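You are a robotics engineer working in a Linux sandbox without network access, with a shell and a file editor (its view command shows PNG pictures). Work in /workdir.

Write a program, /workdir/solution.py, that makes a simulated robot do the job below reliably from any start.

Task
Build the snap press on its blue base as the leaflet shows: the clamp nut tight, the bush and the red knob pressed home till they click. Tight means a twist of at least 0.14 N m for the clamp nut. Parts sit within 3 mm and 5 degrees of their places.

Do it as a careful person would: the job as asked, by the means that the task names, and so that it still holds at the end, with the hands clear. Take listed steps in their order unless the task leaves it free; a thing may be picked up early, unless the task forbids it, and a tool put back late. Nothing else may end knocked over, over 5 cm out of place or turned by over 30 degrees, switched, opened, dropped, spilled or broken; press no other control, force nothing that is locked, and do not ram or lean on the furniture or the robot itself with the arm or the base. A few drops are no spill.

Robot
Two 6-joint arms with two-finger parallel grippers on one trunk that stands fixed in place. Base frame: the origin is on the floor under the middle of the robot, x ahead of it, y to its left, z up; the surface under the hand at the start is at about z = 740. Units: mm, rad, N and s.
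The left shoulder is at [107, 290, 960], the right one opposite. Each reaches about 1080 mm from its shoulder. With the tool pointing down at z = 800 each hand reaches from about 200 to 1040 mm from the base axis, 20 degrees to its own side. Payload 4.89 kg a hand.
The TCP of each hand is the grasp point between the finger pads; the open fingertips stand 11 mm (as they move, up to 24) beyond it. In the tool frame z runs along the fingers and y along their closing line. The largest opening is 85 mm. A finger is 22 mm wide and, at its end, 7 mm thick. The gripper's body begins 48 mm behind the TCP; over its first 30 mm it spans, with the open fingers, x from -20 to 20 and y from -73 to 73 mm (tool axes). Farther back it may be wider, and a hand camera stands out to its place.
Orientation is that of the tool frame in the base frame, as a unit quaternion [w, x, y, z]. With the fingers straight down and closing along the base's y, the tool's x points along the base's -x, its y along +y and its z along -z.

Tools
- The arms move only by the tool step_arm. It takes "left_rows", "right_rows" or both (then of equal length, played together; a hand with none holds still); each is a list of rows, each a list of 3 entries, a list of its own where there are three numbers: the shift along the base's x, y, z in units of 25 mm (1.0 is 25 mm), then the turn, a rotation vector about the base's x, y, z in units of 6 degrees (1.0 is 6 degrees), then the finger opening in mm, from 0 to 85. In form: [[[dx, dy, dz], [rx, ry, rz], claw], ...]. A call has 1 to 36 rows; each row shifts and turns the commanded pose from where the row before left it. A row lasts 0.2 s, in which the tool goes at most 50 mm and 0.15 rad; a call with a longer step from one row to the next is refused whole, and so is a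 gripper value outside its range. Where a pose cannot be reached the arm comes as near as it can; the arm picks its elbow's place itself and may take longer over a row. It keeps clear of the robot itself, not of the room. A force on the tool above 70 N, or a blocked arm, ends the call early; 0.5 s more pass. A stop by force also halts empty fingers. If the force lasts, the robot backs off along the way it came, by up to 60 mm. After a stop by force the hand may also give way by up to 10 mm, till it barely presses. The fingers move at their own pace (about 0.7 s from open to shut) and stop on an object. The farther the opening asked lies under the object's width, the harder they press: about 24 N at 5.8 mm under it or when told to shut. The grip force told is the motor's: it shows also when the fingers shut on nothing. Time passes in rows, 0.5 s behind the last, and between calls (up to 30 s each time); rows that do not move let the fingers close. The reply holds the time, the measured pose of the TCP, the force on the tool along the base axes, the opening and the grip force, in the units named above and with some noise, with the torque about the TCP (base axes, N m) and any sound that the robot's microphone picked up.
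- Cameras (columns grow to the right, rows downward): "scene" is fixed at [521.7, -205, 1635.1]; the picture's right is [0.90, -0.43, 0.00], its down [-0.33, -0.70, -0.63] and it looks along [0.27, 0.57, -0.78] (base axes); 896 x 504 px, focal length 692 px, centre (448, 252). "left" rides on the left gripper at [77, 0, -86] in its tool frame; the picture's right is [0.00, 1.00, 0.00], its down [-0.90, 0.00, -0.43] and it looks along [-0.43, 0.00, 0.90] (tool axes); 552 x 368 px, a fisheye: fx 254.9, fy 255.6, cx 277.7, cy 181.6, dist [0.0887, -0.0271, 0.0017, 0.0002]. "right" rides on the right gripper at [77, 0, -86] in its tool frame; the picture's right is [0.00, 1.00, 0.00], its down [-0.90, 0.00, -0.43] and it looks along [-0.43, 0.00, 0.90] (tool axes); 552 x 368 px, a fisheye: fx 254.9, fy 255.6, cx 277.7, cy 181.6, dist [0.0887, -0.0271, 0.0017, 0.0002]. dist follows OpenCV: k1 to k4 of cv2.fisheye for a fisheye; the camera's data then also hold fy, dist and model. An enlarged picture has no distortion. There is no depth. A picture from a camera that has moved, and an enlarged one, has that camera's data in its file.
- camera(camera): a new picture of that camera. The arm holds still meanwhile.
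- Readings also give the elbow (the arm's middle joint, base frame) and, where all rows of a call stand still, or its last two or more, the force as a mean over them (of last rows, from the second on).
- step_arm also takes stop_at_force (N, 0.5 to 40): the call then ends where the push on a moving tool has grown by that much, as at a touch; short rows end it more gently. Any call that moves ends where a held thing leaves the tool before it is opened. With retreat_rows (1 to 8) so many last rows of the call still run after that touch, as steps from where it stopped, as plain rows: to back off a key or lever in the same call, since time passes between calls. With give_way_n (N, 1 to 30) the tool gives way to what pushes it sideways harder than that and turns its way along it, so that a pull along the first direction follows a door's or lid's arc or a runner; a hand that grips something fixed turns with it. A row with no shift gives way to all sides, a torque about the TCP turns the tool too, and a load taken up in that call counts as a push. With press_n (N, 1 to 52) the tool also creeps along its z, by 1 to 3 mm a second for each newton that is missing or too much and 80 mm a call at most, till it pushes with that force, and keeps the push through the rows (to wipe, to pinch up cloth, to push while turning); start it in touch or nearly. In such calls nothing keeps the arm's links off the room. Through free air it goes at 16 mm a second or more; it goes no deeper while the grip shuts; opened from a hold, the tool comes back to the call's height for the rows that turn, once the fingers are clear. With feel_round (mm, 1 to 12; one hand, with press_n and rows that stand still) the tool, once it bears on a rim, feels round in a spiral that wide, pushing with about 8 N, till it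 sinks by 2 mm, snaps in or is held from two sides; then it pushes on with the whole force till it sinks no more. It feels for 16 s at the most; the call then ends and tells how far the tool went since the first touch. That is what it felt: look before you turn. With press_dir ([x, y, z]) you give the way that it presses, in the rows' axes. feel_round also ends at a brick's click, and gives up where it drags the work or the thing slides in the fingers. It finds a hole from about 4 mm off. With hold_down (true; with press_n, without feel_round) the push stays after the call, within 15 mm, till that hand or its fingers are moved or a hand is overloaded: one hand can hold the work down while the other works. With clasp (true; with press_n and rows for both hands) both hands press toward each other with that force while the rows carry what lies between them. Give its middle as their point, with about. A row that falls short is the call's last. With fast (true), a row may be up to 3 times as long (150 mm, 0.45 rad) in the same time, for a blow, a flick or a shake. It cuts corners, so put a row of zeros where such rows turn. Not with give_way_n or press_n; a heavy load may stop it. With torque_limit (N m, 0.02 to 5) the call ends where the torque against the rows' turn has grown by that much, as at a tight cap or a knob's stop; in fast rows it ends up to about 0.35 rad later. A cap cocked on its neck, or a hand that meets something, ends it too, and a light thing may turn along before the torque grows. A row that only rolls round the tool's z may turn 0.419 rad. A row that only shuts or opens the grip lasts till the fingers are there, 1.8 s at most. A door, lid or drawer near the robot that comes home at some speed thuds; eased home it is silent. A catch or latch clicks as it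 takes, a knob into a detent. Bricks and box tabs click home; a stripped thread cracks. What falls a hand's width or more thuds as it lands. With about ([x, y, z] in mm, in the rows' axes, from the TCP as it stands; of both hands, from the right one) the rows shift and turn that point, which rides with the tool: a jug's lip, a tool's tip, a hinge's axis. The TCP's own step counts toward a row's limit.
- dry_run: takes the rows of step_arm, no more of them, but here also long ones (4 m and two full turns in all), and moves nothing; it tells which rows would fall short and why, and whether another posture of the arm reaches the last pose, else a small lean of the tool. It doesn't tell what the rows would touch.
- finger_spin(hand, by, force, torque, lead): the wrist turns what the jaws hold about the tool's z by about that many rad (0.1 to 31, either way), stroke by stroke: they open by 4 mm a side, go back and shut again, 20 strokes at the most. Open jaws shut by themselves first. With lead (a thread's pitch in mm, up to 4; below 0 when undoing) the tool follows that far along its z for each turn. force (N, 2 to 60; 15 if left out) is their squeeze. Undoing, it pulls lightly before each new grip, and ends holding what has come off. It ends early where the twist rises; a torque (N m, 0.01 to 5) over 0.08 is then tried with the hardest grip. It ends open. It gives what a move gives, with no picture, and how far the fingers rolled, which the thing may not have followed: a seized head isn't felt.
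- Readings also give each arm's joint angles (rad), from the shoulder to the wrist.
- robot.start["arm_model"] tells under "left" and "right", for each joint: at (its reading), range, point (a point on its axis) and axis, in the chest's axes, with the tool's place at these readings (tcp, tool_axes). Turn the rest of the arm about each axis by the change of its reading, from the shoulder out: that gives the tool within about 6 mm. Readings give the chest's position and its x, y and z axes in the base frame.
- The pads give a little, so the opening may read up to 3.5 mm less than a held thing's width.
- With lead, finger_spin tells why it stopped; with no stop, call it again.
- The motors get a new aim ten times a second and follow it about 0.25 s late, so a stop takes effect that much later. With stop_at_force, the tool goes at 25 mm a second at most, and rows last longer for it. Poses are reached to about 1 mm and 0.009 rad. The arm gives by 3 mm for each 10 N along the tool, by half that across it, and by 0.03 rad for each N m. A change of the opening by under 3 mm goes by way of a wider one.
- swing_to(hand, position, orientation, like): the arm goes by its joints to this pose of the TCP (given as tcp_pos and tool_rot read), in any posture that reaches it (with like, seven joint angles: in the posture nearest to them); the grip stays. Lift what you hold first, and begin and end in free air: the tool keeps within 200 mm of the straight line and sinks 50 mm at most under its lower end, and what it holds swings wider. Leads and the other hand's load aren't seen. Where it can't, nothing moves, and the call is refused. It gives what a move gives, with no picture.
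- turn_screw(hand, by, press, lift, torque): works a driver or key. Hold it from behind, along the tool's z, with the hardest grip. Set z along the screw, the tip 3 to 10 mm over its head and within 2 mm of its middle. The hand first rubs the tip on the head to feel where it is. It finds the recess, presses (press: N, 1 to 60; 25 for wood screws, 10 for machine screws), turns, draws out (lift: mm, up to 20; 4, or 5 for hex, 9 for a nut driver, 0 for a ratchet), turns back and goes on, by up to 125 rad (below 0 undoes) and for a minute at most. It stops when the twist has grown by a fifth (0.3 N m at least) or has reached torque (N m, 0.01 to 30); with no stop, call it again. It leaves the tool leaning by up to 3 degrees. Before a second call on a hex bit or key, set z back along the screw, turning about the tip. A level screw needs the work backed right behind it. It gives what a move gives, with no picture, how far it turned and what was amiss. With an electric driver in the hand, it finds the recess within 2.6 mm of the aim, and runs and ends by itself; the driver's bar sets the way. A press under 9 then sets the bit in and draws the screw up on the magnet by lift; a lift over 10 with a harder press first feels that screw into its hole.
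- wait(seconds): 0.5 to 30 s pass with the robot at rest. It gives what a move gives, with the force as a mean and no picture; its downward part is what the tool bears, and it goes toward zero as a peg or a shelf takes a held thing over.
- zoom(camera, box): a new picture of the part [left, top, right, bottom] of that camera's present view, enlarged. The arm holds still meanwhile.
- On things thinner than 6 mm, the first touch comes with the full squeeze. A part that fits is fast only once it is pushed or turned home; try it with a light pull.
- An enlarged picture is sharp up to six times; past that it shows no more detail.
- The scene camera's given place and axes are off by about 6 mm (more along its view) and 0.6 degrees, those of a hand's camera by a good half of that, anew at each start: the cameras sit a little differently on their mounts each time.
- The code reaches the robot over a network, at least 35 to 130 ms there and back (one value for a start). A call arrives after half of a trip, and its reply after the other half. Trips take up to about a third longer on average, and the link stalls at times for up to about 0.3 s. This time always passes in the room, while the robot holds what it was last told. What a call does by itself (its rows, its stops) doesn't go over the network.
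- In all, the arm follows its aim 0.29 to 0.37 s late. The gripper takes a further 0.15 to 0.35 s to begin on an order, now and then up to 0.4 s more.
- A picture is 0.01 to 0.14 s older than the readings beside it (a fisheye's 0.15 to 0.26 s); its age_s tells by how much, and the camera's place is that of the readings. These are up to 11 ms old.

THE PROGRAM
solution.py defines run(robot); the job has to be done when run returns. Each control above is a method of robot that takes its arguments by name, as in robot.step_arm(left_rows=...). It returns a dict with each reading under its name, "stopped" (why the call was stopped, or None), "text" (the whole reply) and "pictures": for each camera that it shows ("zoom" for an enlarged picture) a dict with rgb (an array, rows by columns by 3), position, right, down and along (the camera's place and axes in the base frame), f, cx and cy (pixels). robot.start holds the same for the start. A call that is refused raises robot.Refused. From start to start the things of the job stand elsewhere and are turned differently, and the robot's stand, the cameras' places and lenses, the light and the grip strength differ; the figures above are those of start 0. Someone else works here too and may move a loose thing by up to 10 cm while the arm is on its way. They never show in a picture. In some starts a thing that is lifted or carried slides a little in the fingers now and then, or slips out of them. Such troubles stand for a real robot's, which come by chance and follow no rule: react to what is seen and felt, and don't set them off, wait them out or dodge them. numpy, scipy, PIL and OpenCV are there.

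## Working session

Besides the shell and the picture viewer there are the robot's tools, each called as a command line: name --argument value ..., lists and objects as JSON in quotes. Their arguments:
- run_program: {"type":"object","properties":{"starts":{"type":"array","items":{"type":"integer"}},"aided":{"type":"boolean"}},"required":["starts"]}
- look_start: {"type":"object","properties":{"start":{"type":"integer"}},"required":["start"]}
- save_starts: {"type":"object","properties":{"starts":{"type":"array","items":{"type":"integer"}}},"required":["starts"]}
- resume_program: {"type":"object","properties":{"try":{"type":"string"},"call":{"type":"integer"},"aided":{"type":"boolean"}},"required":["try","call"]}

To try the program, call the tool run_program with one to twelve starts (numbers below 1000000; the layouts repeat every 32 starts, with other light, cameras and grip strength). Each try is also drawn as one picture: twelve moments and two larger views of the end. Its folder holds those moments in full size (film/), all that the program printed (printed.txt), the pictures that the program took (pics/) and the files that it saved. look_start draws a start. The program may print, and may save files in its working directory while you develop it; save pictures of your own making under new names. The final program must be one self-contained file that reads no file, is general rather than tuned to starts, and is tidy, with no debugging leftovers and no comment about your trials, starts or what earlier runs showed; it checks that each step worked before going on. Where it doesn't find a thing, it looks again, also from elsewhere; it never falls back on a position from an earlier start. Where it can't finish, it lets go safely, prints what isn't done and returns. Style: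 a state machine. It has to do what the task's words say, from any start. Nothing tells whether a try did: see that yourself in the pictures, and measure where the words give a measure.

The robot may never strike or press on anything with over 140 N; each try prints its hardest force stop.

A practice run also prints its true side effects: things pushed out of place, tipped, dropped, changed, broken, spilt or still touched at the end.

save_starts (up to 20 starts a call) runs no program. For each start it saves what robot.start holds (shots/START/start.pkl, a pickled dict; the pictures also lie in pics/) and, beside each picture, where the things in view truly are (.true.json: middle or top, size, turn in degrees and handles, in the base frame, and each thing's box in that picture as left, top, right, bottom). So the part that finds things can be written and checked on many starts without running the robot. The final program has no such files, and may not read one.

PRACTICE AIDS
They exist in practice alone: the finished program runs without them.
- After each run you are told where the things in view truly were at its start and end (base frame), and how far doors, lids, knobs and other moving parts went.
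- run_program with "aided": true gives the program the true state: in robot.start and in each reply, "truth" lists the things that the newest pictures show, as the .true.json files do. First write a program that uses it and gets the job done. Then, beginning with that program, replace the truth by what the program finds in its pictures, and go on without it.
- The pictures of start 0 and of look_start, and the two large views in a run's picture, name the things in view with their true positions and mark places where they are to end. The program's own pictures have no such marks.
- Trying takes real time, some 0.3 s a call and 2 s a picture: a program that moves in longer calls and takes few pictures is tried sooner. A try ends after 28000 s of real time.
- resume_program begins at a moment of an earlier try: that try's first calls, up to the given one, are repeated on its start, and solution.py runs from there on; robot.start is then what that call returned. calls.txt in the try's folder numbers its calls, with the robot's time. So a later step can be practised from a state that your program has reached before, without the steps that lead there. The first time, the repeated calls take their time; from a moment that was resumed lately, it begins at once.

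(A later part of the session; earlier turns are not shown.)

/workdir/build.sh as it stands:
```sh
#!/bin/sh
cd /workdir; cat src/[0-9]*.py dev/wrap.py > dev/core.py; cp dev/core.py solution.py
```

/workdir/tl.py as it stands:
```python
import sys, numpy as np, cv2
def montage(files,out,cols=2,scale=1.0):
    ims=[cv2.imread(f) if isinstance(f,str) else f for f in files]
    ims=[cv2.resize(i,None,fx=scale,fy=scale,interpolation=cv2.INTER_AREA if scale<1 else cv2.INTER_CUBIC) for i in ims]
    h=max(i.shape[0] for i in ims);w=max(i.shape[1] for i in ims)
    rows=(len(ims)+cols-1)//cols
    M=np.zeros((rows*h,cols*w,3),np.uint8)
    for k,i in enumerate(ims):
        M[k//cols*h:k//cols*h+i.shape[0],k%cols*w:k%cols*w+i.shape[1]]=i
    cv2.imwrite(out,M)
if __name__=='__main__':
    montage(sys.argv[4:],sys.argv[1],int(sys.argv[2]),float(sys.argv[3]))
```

```bash
cd /workdir && cat src/50_eye.py
```

```text
# --------------------------------------------------------------------------- looking

CLEAR_SIGHT = unit(np.array([-0.3, 0, 0.95]))  # tool frame: a line of sight that passes over the fingers
COLOURS = ("blue", "wood", "red", "gold", "black", "steel")
LOOSE = (HEAD, BLOCK, KNOB, BUSH, SPRING, SPACER, NUT, DIE, RAM)
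RECOGNISED, CERTAIN = 0.42, 0.6


def colour_masks(view, table):
    """Masks of the kit's colours, judged against the table's own tone."""
    light, red, blue = np.moveaxis(view.tone - table, -1, 0)
    hue, strength = np.arctan2(blue, red) / DEG, np.hypot(red, blue)
    masks = {"blue": (hue > 72) & (strength > 0.25),
             "wood": (hue > -50) & (hue < -12) & (strength > 0.3),
             "red": (hue > -12) & (hue < 30) & (strength > 0.6),
             "gold": (hue > -125) & (hue < -50) & (strength > 0.28),
             "black": (light < -0.75) & (strength < 0.35),
             "steel": (hue > -12) & (hue < 72) & (strength > 0.15) & (strength < 0.6) & (light > -0.75)}
    return {name: mask & ~view.blocked for name, mask in masks.items()}


def morph(mask, operation, size):
    kernel = cv2.getStructuringElement(cv2.MORPH_ELLIPSE, (size, size))
    return cv2.morphologyEx(mask.astype(np.uint8), operation, kernel) > 0


@dataclass
class Blob:
    """A patch of one colour, laid out on a level plane."""
    colour: str
    pixels: np.ndarray
    places: np.ndarray
    area: float

    @property
    def middle(self):
        return self.places.mean(0)

    @property
    def yaw(self):
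        return heading(np.linalg.eigh(np.cov(self.places[:, :2].T))[1][:, 1])


def find_blobs(view, colour, mask, height):
    """The patches of a mask, the largest first."""
    count, labels = cv2.connectedComponents(morph(morph(mask, cv2.MORPH_CLOSE, 5), cv2.MORPH_OPEN, 3).astype(np.uint8))
    blobs = []
    for label in range(1, count):
        pixels = np.argwhere(labels == label)[:, ::-1]
        places = view.ground(pixels, height)
        blobs.append(Blob(colour, pixels, places, len(pixels) / view.scale(places.mean(0)) ** 2))
    return sorted([blob for blob in blobs if blob.area > 45], key=lambda blob: -blob.area)


def loose_twists(shape, pose, height=0.3, tilt=0.003):
    """How a part that lies on something may be off from where it is believed."""
    upright = shape.is_round and abs(pose[2, 2]) > 0.99
    turns = [tilt * X, tilt * Y] + ([] if upright else [0.1 * Z])
    return freedoms([4 * X, 4 * Y, height * Z], turns)


class Eye:
    """The hand camera, and what it can learn of the room."""

    def __init__(self, robot, arm, room):
        self.robot, self.arm, self.room = robot, arm, room
        self.lens = View(robot.start["pictures"]["left"])
        self.to_carrier = arm.pose[:3, :3].T @ self.lens.pose[:3, :3]
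        self.mount = inverse(frame(arm.pose[:3, 3], self.lens.pose[:3, :3])) @ self.lens.pose
        self.table_tone = None
        self.overviews = []
        self.ratings = {}

    def develop(self, picture):
        view, tool = View(picture), self.arm.pose
        view.carrier = frame(tool[:3, 3], view.pose[:3, :3])
        view.pose, view.things = view.carrier @ self.mount, self.room.things
        if not self.arm.held:
            balls = np.vstack(hand_balls(np.clip(self.arm.gap, 0, WIDE)))[:-4]
            view.block(apply(tool, balls[:, :3]), balls[:, 3] + 3)
        return view

    def wide(self):
        view = self.develop(self.robot.camera(camera="left")["pictures"]["left"])
        tones = view.tone[~view.blocked & (view.rays(view.grid)[..., 2] < -0.75)]
        if self.table_tone is not None:
            tones = tones[length((tones - self.table_tone)[:, 1:]) < 0.1]
        if len(tones) > 3000:
            self.table_tone = np.median(tones, 0)
        return view

    def close(self, centre, radius):
        """An enlarged picture of a ball of the room."""
        self.lens.pose = self.arm.pose @ frame(axes=self.to_carrier) @ self.mount
        half = float(np.clip(1.1 * radius * self.lens.scale(centre), 31, min(self.lens.size) / 2))
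        u, v = np.clip(self.lens.project(centre), half, self.lens.size - half)
        return self.develop(self.robot.zoom(camera="left", box=[u - half, v - half, u + half, v + half])["pictures"]["zoom"])

    def viewpoint(self, target, distance, axes):
        return frame(target - axes @ (CAMERA_AT + distance * CLEAR_SIGHT), axes)

    def look_at(self, target, distance, yaw=None):
        """Brings the camera over a place, by preference with the given yaw; tells whether it could."""
        yaw = yaw_and_lean(self.arm.command[:3, :3])[0] if yaw is None else yaw
        leans = [(0, 0)] + [lean * DEG * np.array([math.cos(a), math.sin(a)]) for lean in (18, 32) for a in circle(8)]
        choices = [(turn, lean, far) for turn in wrap(circle(12)) for lean in leans for far in (0, 60)]
        tools = np.array([self.viewpoint(target, distance + far, tool_axes(yaw + turn, lean))
                          for turn, lean, far in choices])
        costs = np.array([0.5 * abs(turn) + 1.5 * length(np.array(lean)) + far / 100 for turn, lean, far in choices])
        costs += 3 * np.maximum(angle_between(tools[:, :3, :3] @ CLEAR_SIGHT, -Z) - 20 * DEG, 0)
        return self.visit(tools[np.argsort(costs)])

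    def visit(self, tools):
        """Goes to the first of these tool poses that has room round it and a way to it."""
        balls = np.vstack(hand_balls(self.arm.opening))
        roomy = self.room.allows(tools, balls) & (np.minimum(*self.room.tool_gaps(tools, balls, self.room.things)) > 14)
        for tool in tools[roomy][:5]:
            rows = self.arm.route(tool)
            if rows is not None:
                self.arm.play(rows, still=2)
                return True
        return False

    def map_bounds(self):
        """Finds the table's front edge, the wall beside it and the leaning leaflet in the overviews."""
        room, step = self.room, 4.0
        xs, ys = np.arange(100, 1200, step), np.arange(-100, 900, step)
        cells = np.stack(np.meshgrid(xs, ys, [room.table], indexing="ij"), -1)[:, :, 0]
        seen, bare = np.zeros((2, len(xs), len(ys)), bool)
        for view in self.overviews:
            pixels = view.project(cells)
            shown = view.shows(pixels)
            seen |= shown
            bare |= shown & (length((view.pick(view.tone, pixels) - self.table_tone)[..., 1:]) < 0.11)
        _, labels = cv2.connectedComponents(morph(bare, cv2.MORPH_OPEN, 3).astype(np.uint8))
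        bare = labels == np.argmax(np.bincount(labels[labels > 0]))

        def ends(bare, seen, along, across):
            """Where each row of table cells is seen to end."""
            last = bare.shape[1] - 1 - np.argmax(bare[:, ::-1], 1)
            beyond = seen[np.arange(len(bare)), np.minimum(last + 3, bare.shape[1] - 1)]
            good = beyond & (bare.sum(1) > 30)
            return across[good], along[last[good]]

        _, sides = ends(bare, seen, ys, xs)
        if len(sides) < 20:
            raise Setback("the table's edge is not to be seen")
        wall = np.median(sides) + 5
        middle = (ys > wall - 450) & (ys < wall - 130)
        _, fronts = ends(bare.T[middle, ::-1], seen.T[middle, ::-1], xs[::-1], ys[middle])
        at, backs = ends(bare.T[middle], seen.T[middle], xs, ys[middle])
        if len(backs) < 15:
            raise Setback("the leaflet is not to be seen")
        slope = np.clip(theilslopes(backs, at)[0], -0.2, 0.2)
        room.front, room.right = (np.median(fronts) if len(fronts) > 10 else xs[0]), wall - 620
        room.walls = [(wall * Y, -Y),
                      (np.array([np.median(backs - slope * at), 0, room.table]), unit(np.array([-1, slope, 0.52])))]

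    def recognise(self, shape, blob, wide, view):
        """The best way in which a part could lie so as to make a blob, with its rating."""
        middle, tries = blob.pixels.mean(0), []
        for floor, carrier in self.room.floors():
            if carrier is shape:
                continue
            for tilt in shape.rests:
                if shape.is_round and tilt % 180 == 0:
                    yaws = [0]
                elif shape.reach > 45:
                    yaws = blob.yaw + np.add.outer([0, math.pi], np.arange(-24, 25, 4) * DEG).ravel()
                else:
                    yaws = circle(24)[:12 if shape.reversible else 24]
                place = wide.ground(middle, point(shape.resting((0, 0), floor, 0, tilt), shape.middle)[2])
                below = np.array([*place[:2], floor - 2])
                if carrier and carrier.distance(point(inverse(self.room.things[carrier]), below)) > 3:
                    continue
                fits = [slide(shape, shape.resting(place, floor, yaw, tilt), view, 8 + shape.reach / 5) for yaw in yaws]
                tries += best(fits, 2)
        poses = [refine(shape, pose, [view], loose_twists(shape, pose)) for _, pose in best(tries, 5)]
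        return best([(self.rating(shape, pose, blob, wide, view), pose) for pose in poses])[0]

    def rating(self, shape, pose, blob, wide, view):
        covered = wide.pick(wide.silhouette(shape, pose, grow=2.5), blob.pixels).mean()
        inside = view.silhouette(shape, pose) & ~view.blocked
        coloured = colour_masks(view, self.table_tone)[shape.colour]
        filled = coloured[inside].mean() if inside.any() else 0
        rating = support(shape, pose, view) * math.sqrt(covered) * min(outline(shape, pose, view).seen / 0.6, 1)
        if shape is HEAD:
            label = loop((14, 5), 0, HEAD.height * (pose[2, 2] > 0))
            blank = view.pick(coloured, view.project(apply(pose, label))).mean()
            rating *= 1 - 0.5 * (blank if pose[2, 2] > 0 else 1 - blank)
        return rating * min(filled / (0.15 if shape.colour == "steel" else 0.6), 1)

    def known(self, wide):
        return np.any([wide.silhouette(shape, pose, grow=3) for shape, pose in self.room.things.items()], 0)

    def forget_gone(self, wide, good, masks):
        """Forgets the loose things whose places are seen to be bare."""
        for shape, pose in list(self.room.things.items()):
            if shape in self.room.fixed or shape is RAM and BLOCK in self.room.things and pose[2, 2] > 0.9:
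                continue
            inside = wide.silhouette(shape, pose)
            plain = inside & good
            for other, place in self.room.without(shape).items():
                if other is not BASE:
                    plain &= ~wide.silhouette(other, place)
            if plain.sum() > 0.8 * inside.sum() > 0 and outline(shape, pose, wide).seen > 0.8:
                if masks[shape.colour][plain].mean() < (0.04 if shape.colour == "steel" else 0.3):
                    trace("gone", shape, masks[shape.colour][plain].mean())
                    self.forget(shape)

    def forget(self, shape):
        self.room.things.pop(shape, None)
        if shape is BLOCK and RAM not in self.room.fixed:
            self.forget(RAM)

    def scan(self):
        """Takes a picture, names the things in it that are new or have moved, and notes the rest as clutter."""
        room, wide = self.room, self.wide()
        masks = colour_masks(wide, self.table_tone)
        ground = wide.ground(wide.grid, room.table)
        sight = ground - wide.eye
        good = room.on_table(ground, 9) & ~wide.blocked & (length(sight) < 560) & (unit(sight)[..., 2] < -0.55)
        self.forget_gone(wide, good, masks)
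        for colour in COLOURS:
            for blob in find_blobs(wide, colour, masks[colour] & good & ~self.known(wide), room.table + 12):
                self.identify(blob, wide)
            if colour == BLOCK.colour and BLOCK in room.things and RAM not in room.things:
                self.find_standing_ram(wide)
        coloured = np.any([mask for colour, mask in masks.items() if colour != "black"], 0)
        rest = morph(coloured & good & ~self.known(wide), cv2.MORPH_OPEN, 5)
        old = wide.project(np.column_stack([room.clutter, np.full(len(room.clutter), room.table + 10)]))
        new = wide.ground(np.argwhere(rest)[:, ::-1], room.table + 10)[:, :2]
        room.clutter = np.vstack([room.clutter[~(wide.shows(old) & wide.pick(good, old))],
                                  np.unique(np.round(new / 6) * 6, axis=0)])

    def identify(self, blob, wide):
        room = self.room
        doubt = {shape: self.ratings[shape] if shape in room.things else RECOGNISED for shape in LOOSE
                 if shape.colour == blob.colour and shape not in room.fixed}
        least = 0.05 if blob.colour == "steel" else 0.4
        shapes = [shape for shape in doubt
                  if doubt[shape] < CERTAIN and least < blob.area / (shape.reach * min(shape.reach, 25)) < 6]
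        if not shapes:
            return
        view = self.close(blob.middle, 1.2 * max(shape.reach for shape in shapes) + 14)
        rating, pose, shape = best([(*self.recognise(shape, blob, wide, view), shape) for shape in shapes])[0]
        trace("identify", blob.colour, blob.middle, blob.area, shape, pose, rating)
        if rating > doubt[shape]:
            room.things[shape], self.ratings[shape] = pose, rating

    def find_standing_ram(self, wide):
        guess = frame(point(self.room.things[BLOCK], RAM_AT))
        if not wide.shows(wide.project(apply(guess, ring(14, COLLAR_TOP)))).all():
            return
        view = self.close(point(guess, RAM.middle + 15 * Z), 50)
        pose = refine(RAM, slide(RAM, guess, view, 7)[1], [view], freedoms([X, Y], [0.02 * X, 0.02 * Y]), pivot=20 * Z)
        trace("ram", pose, support(RAM, pose, view))
        if support(RAM, pose, view) > RECOGNISED:
            self.room.things[RAM], self.ratings[RAM] = pose, CERTAIN

    def confirm(self, shape):
        """Fits a loose part anew from where the camera is; tells whether it is still there."""
        guess = self.room.things[shape]
        view = self.close(point(guess, shape.middle), shape.reach + 14)
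        turns = [0] if shape.is_round and abs(guess[2, 2]) > 0.97 else np.arange(-12, 13, 3) * DEG
        pivot = point(guess, shape.middle)
        _, pose = best([slide(shape, nudged(guess, pivot, np.r_[0, 0, 0, turn * Z]), view, 8) for turn in turns])[0]
        pose = refine(shape, pose, [view], loose_twists(shape, pose, tilt=0.02 if shape is RAM else 0.003))
        rating = support(shape, pose, view)
        trace("confirm", shape, pose, rating, pose[:3, 3] - guess[:3, 3])
        if rating > RECOGNISED:
            self.room.things[shape], self.ratings[shape] = pose, max(rating, CERTAIN)
        return rating > RECOGNISED

    def check_hold(self):
        """Finds how the held part sits in the fingers now: it may have slid or swung between the pads."""
        arm = self.arm
        shape, tool, guess = arm.held, arm.pose, arm.part
        pad = np.array([0, 0, np.mean(shape.band)])
        pad[0] = point(inverse(guess), point(tool, (0, 0, fingertip(shape.width) - 8)))[0] * (not shape.is_round)
        view = self.close(point(guess, shape.middle), shape.reach + 14)
        view.things = {}
        across, closing, along = tool[:3, :3].T
        twists = freedoms([2 * across, 0.15 * closing, 2 * along], [0.002 * across, 0.1 * closing, 0.002 * along])
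        swings = np.arange(-30, 31, 2 if shape.reach > 45 else 5) * DEG
        fits = [slide(shape, nudged(guess, point(guess, pad), np.r_[0, 0, 0, swing * closing]), view, 9, (across, along))
                for swing in swings]
        poses = [refine(shape, pose, [view], twists, pad) for pose in [guess] + [pose for _, pose in best(fits, 3)]]
        rating, pose = best([(support(shape, pose, view) - 0.004 * length(point(pose, pad) - point(guess, pad))
                              - 0.1 * angle_between(pose[:3, 2], guess[:3, 2]), pose) for pose in poses])[0]
        trace("in hand", shape, pose, rating, "moved", (point(pose, pad) - point(guess, pad)) @ tool[:3, :3],
              rotvec(pose[:3, :3] @ guess[:3, :3].T) @ tool[:3, :3] / DEG)
        if rating > 0.3:
            arm.in_hand = inverse(tool) @ pose

    def measure(self, shape, guess, rise):
        """Fits a part on the press from two sides, up to rise over its guessed pose; gives rating and pose."""
        views, centre = [], point(guess, shape.middle) + rise / 2 * Z
        yaw = yaw_and_lean(self.arm.command[:3, :3])[0]
        for turn in (0, -math.copysign(1.7, yaw)):
            if self.look_at(centre, 190, yaw + turn):
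                views.append(self.close(centre, shape.reach + rise / 2 + 12))
        if not views:
            raise Setback("the press cannot be looked at")
        twists = freedoms([3 * X, 3 * Y, 3 * Z], [0.03 * X, 0.03 * Y] + [0.03 * Z] * (not shape.is_round))
        tries = [slide(shape, moved(guess, height * Z), views[0], 3) for height in np.arange(0, rise + 1, 1.5)]
        poses = [refine(shape, pose, views, twists) for pose in [guess] + [pose for _, pose in best(tries, 2)]]
        rating, pose = best([(np.mean([support(shape, pose, view) for view in views]), pose) for pose in poses])[0]
        trace("measure", shape, pose, rating, "off", pose[:3, 3] - guess[:3, 3])
        return rating, pose

    def find_base(self):
        wide = self.overviews[-1]
        ground = wide.ground(wide.grid, self.room.table + PLATE_TOP)
        blue = binary_fill_holes(colour_masks(wide, self.table_tone)["blue"] & self.room.on_table(ground, 15))
        blue = morph(blue, cv2.MORPH_OPEN, int(54 * wide.scale(ground[tuple(wide.size[::-1] // 2)])))
        for blob in find_blobs(wide, "blue", blue, self.room.table + PLATE_TOP)[:2]:
            view = self.close(blob.middle, 125)
            rating, pose = self.recognise(BASE, blob, wide, view)
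            trace("base", blob.middle, blob.area, pose, rating)
            if rating > 0.3:
                self.room.things[BASE] = pose
                return
        raise Setback("the base is not to be seen")

    def calibrate(self):
        """Finds the camera's true mount and the base's true pose from views all round the base."""
        room, views = self.room, []
        stances = [(0, 0, 0), (0, 25, 0), (60, 0, 0), (110, 0, 22), (130, 0, 0), (0, -22, 0),
                   (-60, 0, 0), (-90, 0, 30), (-140, 0, 0)]
        target = point(room.things[BASE], 25 * Z)
        for yaw, *lean in stances:
            axes = tool_axes(yaw * DEG, np.array(lean) * DEG)
            if self.visit(np.array([self.viewpoint(target, distance, axes) for distance in (260, 300)])):
                views.append(self.close(target, 105))
        marks = np.array([*[screw.mean(0) for screw in SCREWS], (*PIN_AT, PIN_TOP), (*COLUMN_AT, STUD_TOP)])
        for spread in (12, 2, 1):
            base, sightings = room.things[BASE], []
            for view in views:
                view.pose = view.carrier @ self.mount
                pose = refine(BASE, slide(BASE, base, view, spread)[1], [view],
                              freedoms([3 * X, 3 * Y, 3 * Z], [0.005 * X, 0.005 * Y, 0.02 * Z]),
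                              windows=np.linspace(1 + spread / 8, 0.6, 5))
                if support(BASE, pose, view) > 0.35:
                    sightings.append((view, view.project(apply(pose, marks))))
            if len(sightings) < 4:
                raise Setback("the base is not seen clearly enough")
            self.mount, room.things[BASE] = adjust_mount(self.mount, base, marks, sightings)
        room.table = room.things[BASE][2, 3]
        for view in self.overviews:
            view.pose = view.carrier @ self.mount
        self.map_bounds()


def adjust_mount(mount, base, marks, sightings):
    """The camera mount and base pose with which marks on the base fall where they were seen."""
    def unpack(x):
        return mount @ frame(x[:3], rotation(x[3:6] / 200)), moved(base, x[6:9]) @ spin(x[9] / 100)

    def misses(x):
        new_mount, new_base = unpack(x)
        for view, _ in sightings:
            view.pose = view.carrier @ new_mount
        return np.concatenate([0.05 * x] + [(view.project(apply(new_base, marks)) - pixels).ravel()
                                            for view, pixels in sightings])

    fit = least_squares(misses, np.zeros(10), loss="soft_l1", f_scale=0.7)
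    trace("adjust", fit.x, np.sqrt(np.mean(fit.fun ** 2)))
    return unpack(fit.x)
```

```bash
cd /workdir && cat src/90_job.py dev/wrap.py dev/replay.py dev/vt.py
```

```text
# --------------------------------------------------------------------------- the job

NUT_TWIST, NUT_PITCH = 0.2, 1.25
TRIES_EACH_STEP = 10
SURVEY = [(-150, -140), (70, -140), (70, 150), (-150, 140)]
WIDER_SURVEY = [(0, 0), (-120, 0), (110, 0), (0, 200), (0, -200), (-300, 150), (-300, -100), (-100, -330), (120, -330)]


@dataclass
class Step:
    """One of the leaflet's steps. Heights are those of the part over its seat."""
    shape: Shape
    onto: Shape
    seat: tuple     # in the frame of what it goes onto
    clear: float    # the height from which it is let down
    caught: float   # the height under which it is guided, and may be let go
    lean: float     # degrees that the tool may lean
    push: float = 0  # the most force with which it is pressed home till it clicks


STEPS = [
    Step(DIE, BASE, (*PIN_AT, PLATE_TOP), clear=PIN_TOP - PLATE_TOP, caught=3, lean=50),
    Step(SPACER, BASE, (*COLUMN_AT, PLATE_TOP), clear=STUD_TOP - PLATE_TOP, caught=30, lean=50),
    Step(HEAD, BASE, (COLUMN_AT[0] - SQUARE_AT[0], 0, PLATE_TOP + SPACER.height), clear=39.5, caught=6, lean=40),
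    Step(NUT, BASE, (*COLUMN_AT, PLATE_TOP + SPACER.height + HEAD.height), clear=13.5, caught=9.5, lean=40),
    Step(BUSH, HEAD, (*BORE_AT, HEAD.height - FLANGE_FOOT), clear=FLANGE_FOOT, caught=12, lean=0, push=38),
    Step(SPRING, BUSH, (0, 0, BUSH.height), clear=0, caught=2.5, lean=50),
    Step(RAM, BUSH, (0, 0, BUSH.height + SPRING.height - COLLAR_FOOT), clear=COLLAR_FOOT, caught=25, lean=60),
    Step(KNOB, RAM, (0, 0, COLLAR_TOP), clear=RAM.height - COLLAR_TOP, caught=9, lean=40, push=38)]


class GiveUp(Exception):
    """The job cannot be finished."""


class Job:
    """The state machine: each state is a method that returns the next one."""

    def __init__(self, robot):
        self.robot = robot
        self.room = Room()
        self.arm = Arm(robot, self.room)
        self.eye = Eye(robot, self.arm, self.room)
        self.done = 0         # steps finished
        self.tries = 0        # setbacks and detours in the present step
        self.wanted = None    # the part to be moved next
        self.last_seen = None
        self.move = None
        self.clicks_before = 0
        self.ready = False

    @property
    def step(self):
        return STEPS[self.done]

    def seat(self, step):
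        onto = self.room.things[step.onto]
        return frame(point(onto, step.seat), (self.room.things[BASE] if step.onto.is_round else onto)[:3, :3])

    def run(self):
        state = self.park_right_arm
        while state:
            trace("==", state.__name__, self.wanted)
            try:
                state = state()
            except (Setback, self.robot.Refused) as trouble:
                print(f"setback: {trouble}")
                trace("SETBACK", trouble)
                self.tries += 1
                if self.tries > TRIES_EACH_STEP + 2:
                    break
                state = self.recover
            except GiveUp as trouble:
                print(f"giving up: {trouble}")
                self.tries = max(self.tries, TRIES_EACH_STEP)
                state = self.withdraw
        for step in STEPS[self.done:]:
            print(f"not done: the {step.shape.name}")
        if self.done == len(STEPS):
            print("the press is built")

    # ---- getting to know the room

    def park_right_arm(self):
        shift = (np.array([400, -300, 1120]) - self.arm.reply["right_tcp_pos"]) / 25 / 14
        self.arm.note(self.robot.step_arm(right_rows=[[list(shift), [0, 0, 0], WIDE]] * 14))
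        return self.map_room

    def map_room(self):
        self.eye.overviews = []
        aside = 45 * ((self.tries + 1) % 3 - 1)
        for ahead in (450, 680 + aside):
            self.arm.go(frame([ahead, 290 - abs(aside), 1090], tool_axes(aside * DEG / 3)), still=2)
            self.eye.overviews.append(self.eye.wide())
        self.eye.map_bounds()
        self.eye.find_base()
        self.eye.calibrate()
        trace(self.room.front, self.room.walls, self.room.things[BASE])
        return self.survey

    def survey(self):
        for offset in SURVEY:
            self.look_round(self.room.things[BASE][:3, 3] + (*offset, 0), yaw=0)
        self.ready, self.tries = True, 0
        return self.choose

    def look_round(self, place, yaw):
        if self.eye.look_at(place, 290, yaw):
            self.eye.scan()

    # ---- fetching a part

    def choose(self):
        if self.done == len(STEPS):
            return self.inspect
        if self.tries >= TRIES_EACH_STEP:
            raise GiveUp(f"the {self.step.shape.name} took too many tries")
        base = inverse(self.room.things[BASE])
        in_the_way = [shape for shape, pose in self.room.things.items()
                      if shape not in (*self.room.fixed, self.step.shape, BLOCK) and self.done < 3
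                      and np.all(np.abs(point(base @ pose, shape.middle)[:2]) < (85, 45))]
        self.wanted = (in_the_way + [self.step.shape])[0]
        return self.approach if self.wanted in self.room.things else self.search

    def search(self):
        middle = self.room.things[BASE][:3, 3]
        places = [middle + (*offset, 0) for offset in SURVEY + WIDER_SURVEY]
        if self.last_seen is not None:
            last = np.array([*self.last_seen[:2], self.room.table])
            places = [last] + sorted(places, key=lambda place: length(place - last))
        if self.wanted is RAM and BLOCK in self.room.things:
            places.insert(0, point(self.room.things[BLOCK], (*RAM_AT[:2], 40)))
        for yaw in (0, -1.6, 1.6):
            for place in places:
                self.look_round(place, yaw)
                if self.wanted in self.room.things:
                    return self.choose
        raise GiveUp(f"the {self.wanted.name} is nowhere to be seen")

    def plan(self):
        shape, step = self.wanted, self.step
        planner, move = Planner(self.room, shape, self.arm.command), None
        if shape is step.shape:
            move = planner.to(alike(shape, self.seat(step)), step.clear + 12, step.lean * DEG, True)
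        move = move or planner.to_table()
        if move:
            trace("plan", move.shape, "pick", move.tool, "lean", 180 - angle_between(move.tool[:3, 2], Z) / DEG, "goal", move.goal, "in hand", move.in_hand, move.to_seat, "place", move.goal @ inverse(move.in_hand))
        return move

    def approach(self):
        """Goes over the part and looks again from there, till the view bears the plan out."""
        arm, eye, shape = self.arm, self.eye, self.wanted
        arm.opening = WIDE
        self.move = self.plan()
        for _ in range(4):
            self.last_seen = point(self.room.things[shape], shape.middle)
            hovers = self.move and moved(self.move.tool, np.array([45, 60, 80, 105, 135])[:, None] * Z)
            if not (self.move and eye.visit(hovers)) and not eye.look_at(self.last_seen, 200):
                raise Setback(f"the {shape.name} cannot be reached")
            if not eye.confirm(shape):
                eye.forget(shape)
            eye.scan()
            if shape not in self.room.things:
                self.tries += 1
                return self.choose
            self.move = self.plan()
            if self.move is None:
                raise Setback(f"there is no room to grip the {shape.name}")
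            turn = length(rotvec(self.move.tool[:3, :3] @ arm.command[:3, :3].T))
            if turn < 0.3 and length((self.move.tool - arm.command)[:2, 3]) < 15:
                return self.pick
        raise Setback(f"the {shape.name} is not where it seemed")

    def pick(self):
        arm, move, shape = self.arm, self.move, self.wanted
        arm.opening = shape.width + PLAY
        arm.go(moved(move.tool, (arm.command[2, 3] - move.tool[2, 3]) * Z))
        arm.settle(moved(move.tool, max(arm.command[2, 3] - move.tool[2, 3] - 10, 35) * Z))
        if arm.lower_to(move.tool[2, 3], force=4, pace=4) and arm.pose[2, 3] > move.tool[2, 3] + 2:
            raise Setback(f"something is in the way of the fingers at the {shape.name}")
        arm.settle(move.tool)
        arm.set_fingers(0)
        if not arm.holds(shape):
            raise Setback(f"the fingers missed the {shape.name}")
        slip = point(inverse(arm.pose), move.tool[:3, 3]) * (1, 0, 1)
        arm.held, arm.in_hand = shape, moved(move.in_hand, slip)
        del self.room.things[shape]
        arm.probe((42 if shape is RAM else 18) * Z, force=25)
        self.clicks_before = arm.clicks
        return self.fit if move.to_seat else self.set_down

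    # ---- bringing it to its place

    def tool_for(self, goal):
        """The tool pose that brings the held part to a goal; a round part need not turn about its axis."""
        part = self.arm.part
        if self.arm.held.is_round:
            swing = np.cross(part[:3, 2], goal[:3, 2])
            goal = frame(goal[:3, 3], rotation(unit(swing) * angle_between(part[:3, 2], goal[:3, 2])) @ part[:3, :3])
        return goal @ inverse(self.arm.in_hand)

    def release(self):
        arm, shape = self.arm, self.arm.held
        self.room.things[shape] = arm.part
        self.last_seen = point(arm.part, shape.middle)
        arm.let_go(shape.width + PLAY)
        arm.rise(45)

    def set_down(self):
        arm, goal = self.arm, self.move.goal
        arm.travel(moved(goal, 18 * Z) @ inverse(arm.in_hand), still=1)
        self.eye.check_hold()
        tool = self.tool_for(goal)
        if not self.room.allows(tool, np.vstack(hand_balls(arm.held.width))):
            tool = moved(arm.command, -18 * Z)
        arm.go(moved(tool, 10 * Z))
        arm.lower_to(tool[2, 3] - 4, pace=1.5)
        shape = arm.held
        self.release()
        self.room.things[shape] = goal
        self.tries += 1
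        return self.choose

    def fit(self):
        """Lines the part up over its seat and lets it down; where it catches, feels for the way in."""
        arm, step, goal = self.arm, self.step, self.move.goal
        arm.travel(moved(goal, (step.clear + 12) * Z) @ inverse(arm.in_hand), still=1)
        mouth = (*SQUARE_AT, 0) if step.shape is HEAD else (0, 0, 0)
        for attempt in range(4):
            self.eye.check_hold()
            tool = self.tool_for(goal)
            if not self.room.allows(moved(tool, np.array([[0], [step.clear + 12]]) * Z), hand_balls(step.shape.width)[1]).all():
                raise Setback(f"the {step.shape.name} has swung too far in the fingers")
            arm.settle(moved(tool, (step.clear + 4) * Z), at=point(arm.in_hand, mouth))
            arm.lower_to(tool[2, 3] - 2, force=5, pace=2)
            trace("lowered", self.height(), point(arm.part, mouth) - point(goal, mouth))
            if self.height() > step.caught and attempt and step.shape is not SPRING:
                arm.feel_down(8, 2 + attempt)
                trace("felt", self.height(), point(arm.part, mouth) - point(goal, mouth))
            if self.height() <= step.caught:
                self.release()
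                return self.tighten if step.shape is NUT else self.press_home if step.push else self.check
            arm.rise(step.clear + 12 - self.height())
        raise Setback(f"the {step.shape.name} does not go in")

    def height(self):
        return self.arm.part[2, 3] - self.move.goal[2, 3]

    def stand_over(self, place, opening, height):
        """Brings the upright tool's fingertips to a height over a place on the press."""
        arm = self.arm
        arm.opening = opening
        yaw = yaw_and_lean(arm.command[:3, :3])[0] if opening == 0 else 0
        tools = np.array([frame(place + (height + fingertip(opening)) * Z, tool_axes(yaw + turn))
                          for turn in (0, 1, -1, 2, -2)])
        tool = tools[np.argmax(self.room.allows(tools, hand_balls(opening)[1], spare=5))]
        arm.travel(tool)
        arm.settle(tool)
        return tool

    def tighten(self):
        arm, seat = self.arm, self.seat(self.step)
        foot = np.array([*seat[:2, 3], self.room.things[NUT][2, 3]])
        tool = self.stand_over(foot, NUT.width + PLAY, NUT.height + 14)
        grip = moved(tool, (3.5 - NUT.height - 14) * Z + (fingertip(NUT.width) - fingertip(arm.opening)) * Z)
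        if arm.lower_to(grip[2, 3], force=4, pace=3):
            raise Setback("the fingers do not get round the clamp nut")
        arm.settle(grip)
        for _ in range(5):
            arm.note(self.robot.finger_spin(hand="left", by=16, force=15, torque=NUT_TWIST, lead=NUT_PITCH))
            arm.command = arm.pose
            if "rose to the torque" in arm.reply["text"]:
                arm.rise(45)
                return self.check
        raise Setback("the clamp nut does not tighten")

    def press_home(self):
        arm, step = self.arm, self.step
        if arm.clicks == self.clicks_before:
            top = point(self.seat(step), step.shape.height * Z)
            tool = self.stand_over(top, 0, step.caught + 12)
            for force in (step.push / 2, step.push):
                if arm.clicks == self.clicks_before:
                    arm.lower_to(tool[2, 3] - step.caught - 45, force=force, pace=1.5)
                    trace("pressed", arm.pose[2, 3] - fingertip(0) - top[2])
            arm.probe((tool[2, 3] - arm.pose[2, 3]) * Z, force=30)
        return self.check

    def check(self):
        step, seat = self.step, self.seat(self.step)
        self.arm.opening = WIDE
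        rating, pose = self.eye.measure(step.shape, seat, step.caught)
        if rating < 0.35 or length(pose[:3, 3] - seat[:3, 3]) > 2.5 or angle_between(pose[:3, 2], Z) > 4 * DEG:
            self.eye.forget(step.shape)
            raise Setback(f"the {step.shape.name} is not on its seat")
        self.room.things[step.shape] = pose
        self.room.fixed.add(step.shape)
        if step.shape is NUT:
            self.room.things[HEAD] = self.eye.measure(HEAD, self.room.things[HEAD], 0)[1]
        self.done, self.tries, self.last_seen = self.done + 1, 0, None
        return self.choose

    def inspect(self):
        return self.withdraw

    def recover(self):
        raise GiveUp("no recovery")

    def withdraw(self):
        if self.arm.held:
            self.arm.let_go(self.arm.held.width + PLAY)
        self.arm.rise(100)
        return None


def run(robot):
    Job(robot).run()

# ---- dev wrapper
import pickle as _pk, time as _time, traceback as _tb, zlib as _zl
np.set_printoptions(suppress=True, precision=2, linewidth=200)
def _fmt(a):
    if isinstance(a, Shape): return a.name
    if isinstance(a, np.ndarray) and a.shape == (4, 4):
        return '<%.1f %.1f %.1f t%.1f y%.0f>' % (*a[:3, 3], angle_between(a[:3, 2], Z) / DEG, heading(a[:3, 0]) / DEG)
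    if isinstance(a, (float, np.floating)): return '%.2f' % a
    return str(a)
_S = {'n': 0, 't': 0, 'truth': {}}
def trace(*a): print('[%d %.0fs]' % (_S['n'], _S['t']), *map(_fmt, a), flush=True, file=_S.get('out'))
class _Spy:
    def __init__(s, robot): s.r = robot; s.start = robot.start; s.Refused = robot.Refused; s.log = [('start', {}, robot.start)]
    def __getattr__(s, name):
        f = getattr(s.r, name)
        def call(**k):
            r = f(**k); s.log.append((name, k, r)); _S['n'] += 1; _S['t'] = r.get('time_s', _S['t'])
            for t in r.get('truth', []): _S['truth'][t['name']] = t
            ex = [l for l in r.get('text', '').split('\n') if not l.startswith(('left_', 'right_', 'time_s', 'chest', 'left joints', 'right joints'))]
            if name not in ('camera', 'zoom') and ex:
                trace('   ', name, r.get('left_tcp_pos'), 'F', r.get('left_force'), 'gap', r.get('left_finger_gap'), [e.replace('the commanded pose', 'cmd').replace('the force on the tool changed by as much as was asked', 'TOUCH').split('; cmd')[0][:170] for e in ex])
            return r
        return call
_run = run
def run(robot):
    spy = _Spy(robot); t = _time.time()
    if type(robot).__name__ != 'Fake': _S['out'] = open('trace.txt', 'w')
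    try: _run(spy)
    except Exception: print(_tb.format_exc()[-900:])
    finally:
        print('real', round(_time.time() - t), 'cpu', round(_time.process_time()))
        if type(robot).__name__ != 'Fake':
            for _, _, r in spy.log:
                for p in r.get('pictures', {}).values():
                    if not isinstance(p['rgb'], bytes): p['rgb'] = cv2.imencode('.png', p['rgb'])[1].tobytes()
            _pk.dump(spy.log, open('log.pkl', 'wb'))
import sys,pickle,glob,numpy as np,cv2
sys.path.insert(0,'/workdir/dev')
def loadlog(name):
    f=glob.glob('/workdir/runs/%s*/log.pkl'%name)[0]; log=pickle.load(open(f,'rb'))
    for _,_,r in log:
        for p in r.get('pictures',{}).values():
            if isinstance(p['rgb'],bytes): p['rgb']=cv2.imdecode(np.frombuffer(p['rgb'],np.uint8),1)
    return log
class End(BaseException): pass
class Fake:
    replay=True
    class Refused(Exception): pass
    def __init__(s,log,upto=10**9): s.log=log; s.start=log[0][2]; s.i=0; s.upto=upto
    def __getattr__(s,name):
        def call(**k):
            s.i+=1
            if s.i>=min(len(s.log),s.upto): raise End('end')
            n,kk,r=s.log[s.i]
            if n!=name: raise End(f'diverged at {s.i}: {name} vs {n}')
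            return r
        return call
if __name__=='__main__':
    import core
    try: core.run(Fake(loadlog(sys.argv[1]),int(sys.argv[2]) if len(sys.argv)>2 else 10**9))
    except End as e: print(e)
import sys; sys.path.insert(0,'/workdir/dev'); sys.path.insert(0,'/workdir')
from core import *
import core, pickle, json, glob
from tl import montage
np.set_printoptions(suppress=True,precision=2,linewidth=170)
def load(png):
    p=json.load(open(png[:-4]+'.json')); p['rgb']=cv2.imread(png)[...,::-1].copy()
    for k in('position','right','down','along'): p[k]=np.array(p[k])
    return p
def overlay(view,items,k=2,crop=None,txt=None):
    im=cv2.resize(view.rgb[...,::-1],None,fx=k,fy=k,interpolation=cv2.INTER_CUBIC)
    for shape,pose in items:
        l=outline(shape,pose,view)
        for p,m in zip(l.pixels,l.marked): cv2.circle(im,tuple(int(v) for v in ((p+.5)*k-.5)*16),16,(0,0,255) if m else (255,0,255),-1,cv2.LINE_AA,4)
    if crop:
        shape,pose=items[0]; c=view.project(point(pose,shape.middle))*k; h=crop*view.scale(point(pose,shape.middle))*k
        im=cv2.warpAffine(im,np.array([[1,0,h-c[0]],[0,1,h-c[1]]])*200/h,(400,400),flags=cv2.INTER_AREA)
    if txt: cv2.putText(im,txt,(3,14),0,.45,(0,255,255))
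    return im
```

```bash
cd /workdir && ./build.sh && python3 -c "import ast;ast.parse(open('solution.py').read())"
```

```text
(no output)
```

run_program --starts '[0]' --aided true

```text
start 0: the program ran to its end; ended at 187 s after 114 calls; force stops 0; side effects: none; picture: runs/016_start0/film.png
truly, at the start (base frame, mm): lower die middle [730.0, 384.0, 748.0], turned -28.0 degrees; column spacer middle [912.0, 224.0, 763.0], turned -171.0 degrees; press head middle [957.0, 95.0, 753.0], turned -86.0 degrees; return spring middle [810.0, 91.0, 755.0], turned -15.0 degrees; press ram middle [807.0, 522.0, 795.0], turned -119.0 degrees; clamp nut middle [680.0, 203.0, 748.0], turned -131.0 degrees; guide bush middle [851.0, 209.0, 754.0], turned -54.0 degrees; palm knob middle [612.0, 199.0, 755.0], turned 105.0 degrees; form slice middle [718.0, -53.0, 750.0], turned -97.0 degrees; form neck middle [772.0, 32.0, 759.0], turned -90.0 degrees; form slice middle [717.0, -173.0, 750.0], turned -91.0 degrees; form slice middle [822.0, -53.0, 750.0], turned -90.0 degrees
truly, at the end (base frame, mm): lower die middle [827.0, 347.0, 764.0], turned -28.0 degrees; column spacer middle [826.0, 262.0, 779.0], turned -169.0 degrees; press head middle [957.0, 95.0, 753.0], turned -86.0 degrees; return spring middle [810.0, 91.0, 755.0], turned -15.0 degrees; press ram middle [807.0, 522.0, 795.0], turned -119.0 degrees; clamp nut middle [680.0, 203.0, 748.0], turned -131.0 degrees; guide bush middle [851.0, 209.0, 754.0], turned -54.0 degrees; palm knob middle [612.0, 199.0, 755.0], turned 105.0 degrees; neck disc middle [882.0, 32.0, 744.0], turned -90.0 degrees; snap press leaflet middle [1095.0, 320.0, 873.0], turned -91.0 degrees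; form neck middle [772.0, 32.0, 759.0], turned -90.0 degrees; form slice middle [936.0, -53.0, 750.0], turned -83.0 degrees; form slice middle [822.0, -53.0, 750.0], turned -90.0 degrees; form slice middle [718.0, -53.0, 750.0], turned -97.0 degrees; form slice middle [935.0, -173.0, 750.0], turned -92.0 degrees; form slice middle [828.0, -173.0, 750.0], turned -84.0 degrees
setback: there is no room to grip the press head
giving up: no recovery
not done: the press head
not done: the clamp nut
not done: the guide bush
not done: the return spring
not done: the press ram
not done: the palm knob
real 161 cpu 36
```

```bash
cd /workdir && cat runs/016_start0/trace.txt | cut -c1-260
```

```text
[0 0s] == park_right_arm None
[1 4s] == map_room None
[6 9s] base [819.58 309.85 756.  ] 10884.37 <825.5 310.6 739.9 t0.0 y90> 0.43
[22 46s] adjust [-3.21  0.09 -7.02 -0.3   0.16 -0.54  1.53 -3.45  0.69 -0.39] 0.29
[22 46s] adjust [-0.02 -0.13 -0.28 -0.14  0.02 -0.11  0.01 -0.02 -0.01  0.05] 0.29
[22 46s] adjust [ 0.   -0.05 -0.03 -0.05 -0.   -0.02  0.   -0.   -0.    0.01] 0.30
[22 46s] 400.00 [(array([  0., 597.,   0.]), array([-0., -1., -0.])), (array([1000.  ,    0.  ,  740.64]), array([-0.89,  0.  ,  0.46]))] <827.0 307.2 740.6 t0.0 y90>
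[22 46s] == survey None
[25 52s] identify blue [947.55  97.5  752.64] 3601.71 press head <957.0 95.2 740.5 t0.0 y94> 0.79
[26 52s] identify wood [810.43 490.51 752.64] 1857.13 ram block <821.3 498.9 740.6 t0.0 y151> 0.25
[27 52s] identify red [611.63 199.   752.64] 1653.78 palm knob <611.8 199.4 740.6 t0.0 y-0> 0.95
[28 52s] identify gold [858.64 209.73 752.64] 802.64 guide bush <850.7 209.6 740.7 t0.0 y-0> 0.79
[29 52s] identify gold [811.91  89.29 752.64] 720.53 return spring <810.0 91.1 740.6 t0.0 y-0> 0.77
[30 52s] identify black [924.38 227.11 752.64] 1948.41 column spacer <912.2 224.3 740.6 t0.0 y0> 0.88
[31 52s] identify steel [679.37 202.49 752.64] 703.08 clamp nut <679.9 203.1 740.6 t0.0 y-0> 0.65
[32 52s] identify steel [729.77 384.2  752.64] 200.41 lower die <729.8 384.4 740.6 t0.0 y-0> 0.80
[33 52s] identify steel [835.04 458.62 752.64] 130.47 press ram <792.8 504.5 746.5 t85.5 y-38> 0.10
[36 70s] identify wood [828.25 514.49 752.64] 7321.43 ram block <827.5 509.8 740.6 t0.0 y-29> 0.61
[37 70s] identify steel [774.03  22.7  752.64] 215.05 press ram <837.0 34.7 746.5 t85.5 y-179> 0.00
[38 70s] identify steel [882.64  28.39 752.64] 177.09 press ram <817.2 20.6 746.5 t85.5 y17> 0.00
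[40 78s] gone guide bush 0.09
[41 78s] ram <806.5 522.4 744.6 t0.4 y0> 0.67
[43 82s] == choose None
[43 82s] == approach lower die
[43 82s] plan lower die pick <729.8 384.4 766.7 t180.0 y180> lean 0.00 goal <826.9 347.2 756.6 t0.0 y0> in hand <-0.0 0.0 26.0 t180.0 y180> True place <826.9 347.1 782.7 t180.0 y-180>
[45 85s] confirm lower die <730.2 384.6 740.6 t0.0 y-0> 0.91 [ 0.33  0.14 -0.01]
[46 85s] plan lower die pick <730.2 384.6 766.7 t180.0 y180> lean 0.00 goal <826.9 347.2 756.6 t0.0 y0> in hand <-0.0 0.0 26.0 t180.0 y180> True place <826.9 347.1 782.7 t180.0 y-180>
[46 85s] == pick lower die
[62 105s] == fit lower die
[64 108s] in hand lower die <825.3 346.8 777.2 t0.4 y0> 0.87 moved [-0.07  0.1  -0.28] [ 0.   -0.21 -0.  ]
[71 116s] lowered 0.26 [ 0.44 -0.35  0.26]
[73 119s] == check lower die
[77 126s] measure lower die <827.1 346.9 756.7 t0.2 y90> 0.91 off [ 0.2  -0.24  0.06]
[77 126s] == choose lower die
[77 126s] == approach column spacer
[77 126s] plan column spacer pick <912.2 224.3 785.8 t180.0 y-180> lean 0.01 goal <827.1 262.2 756.6 t0.0 y0> in hand <-0.0 0.0 45.2 t180.0 y180> True place <827.1 262.1 801.9 t180.0 y-180>
[79 133s] confirm column spacer <911.8 224.1 740.6 t0.0 y0> 0.90 [-0.4  -0.28  0.  ]
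[81 133s] identify gold [852.57 207.61 752.64] 726.35 guide bush <851.0 209.4 740.7 t0.0 y0> 0.83
[81 133s] plan column spacer pick <911.8 224.0 785.8 t180.0 y-180> lean 0.02 goal <827.1 262.2 756.6 t0.0 y0> in hand <-0.0 0.0 45.2 t180.0 y180> True place <827.1 262.1 801.9 t180.0 y-180>
[81 133s] == pick column spacer
[94 152s] == fit column spacer
[96 155s] in hand column spacer <829.3 261.8 855.3 t0.2 y-0> 0.85 moved [ 0.47  0.12 -0.09] [ 0.01  0.42 -0.  ]
[104 172s]     step_arm [826.3, 262.4, 802.1] F [0.6, 0.1, 0.1] gap 34.50 ['stopped in row 10 (left hand): TOUCH']
[104 172s] lowered 0.27 [-0.94  0.37  0.27]
[106 175s] == check column spacer
[110 182s] measure column spacer <826.4 262.4 756.0 t0.1 y90> 0.85 off [-0.73  0.29 -0.67]
[110 182s] == choose column spacer
[110 182s] == approach press head
[112 185s] confirm press head <957.1 94.7 740.5 t0.0 y94> 0.88 [ 0.1  -0.45 -0.06]
[113 185s] SETBACK there is no room to grip the press head
[113 185s] == recover press head
[113 185s] == withdraw press head
```

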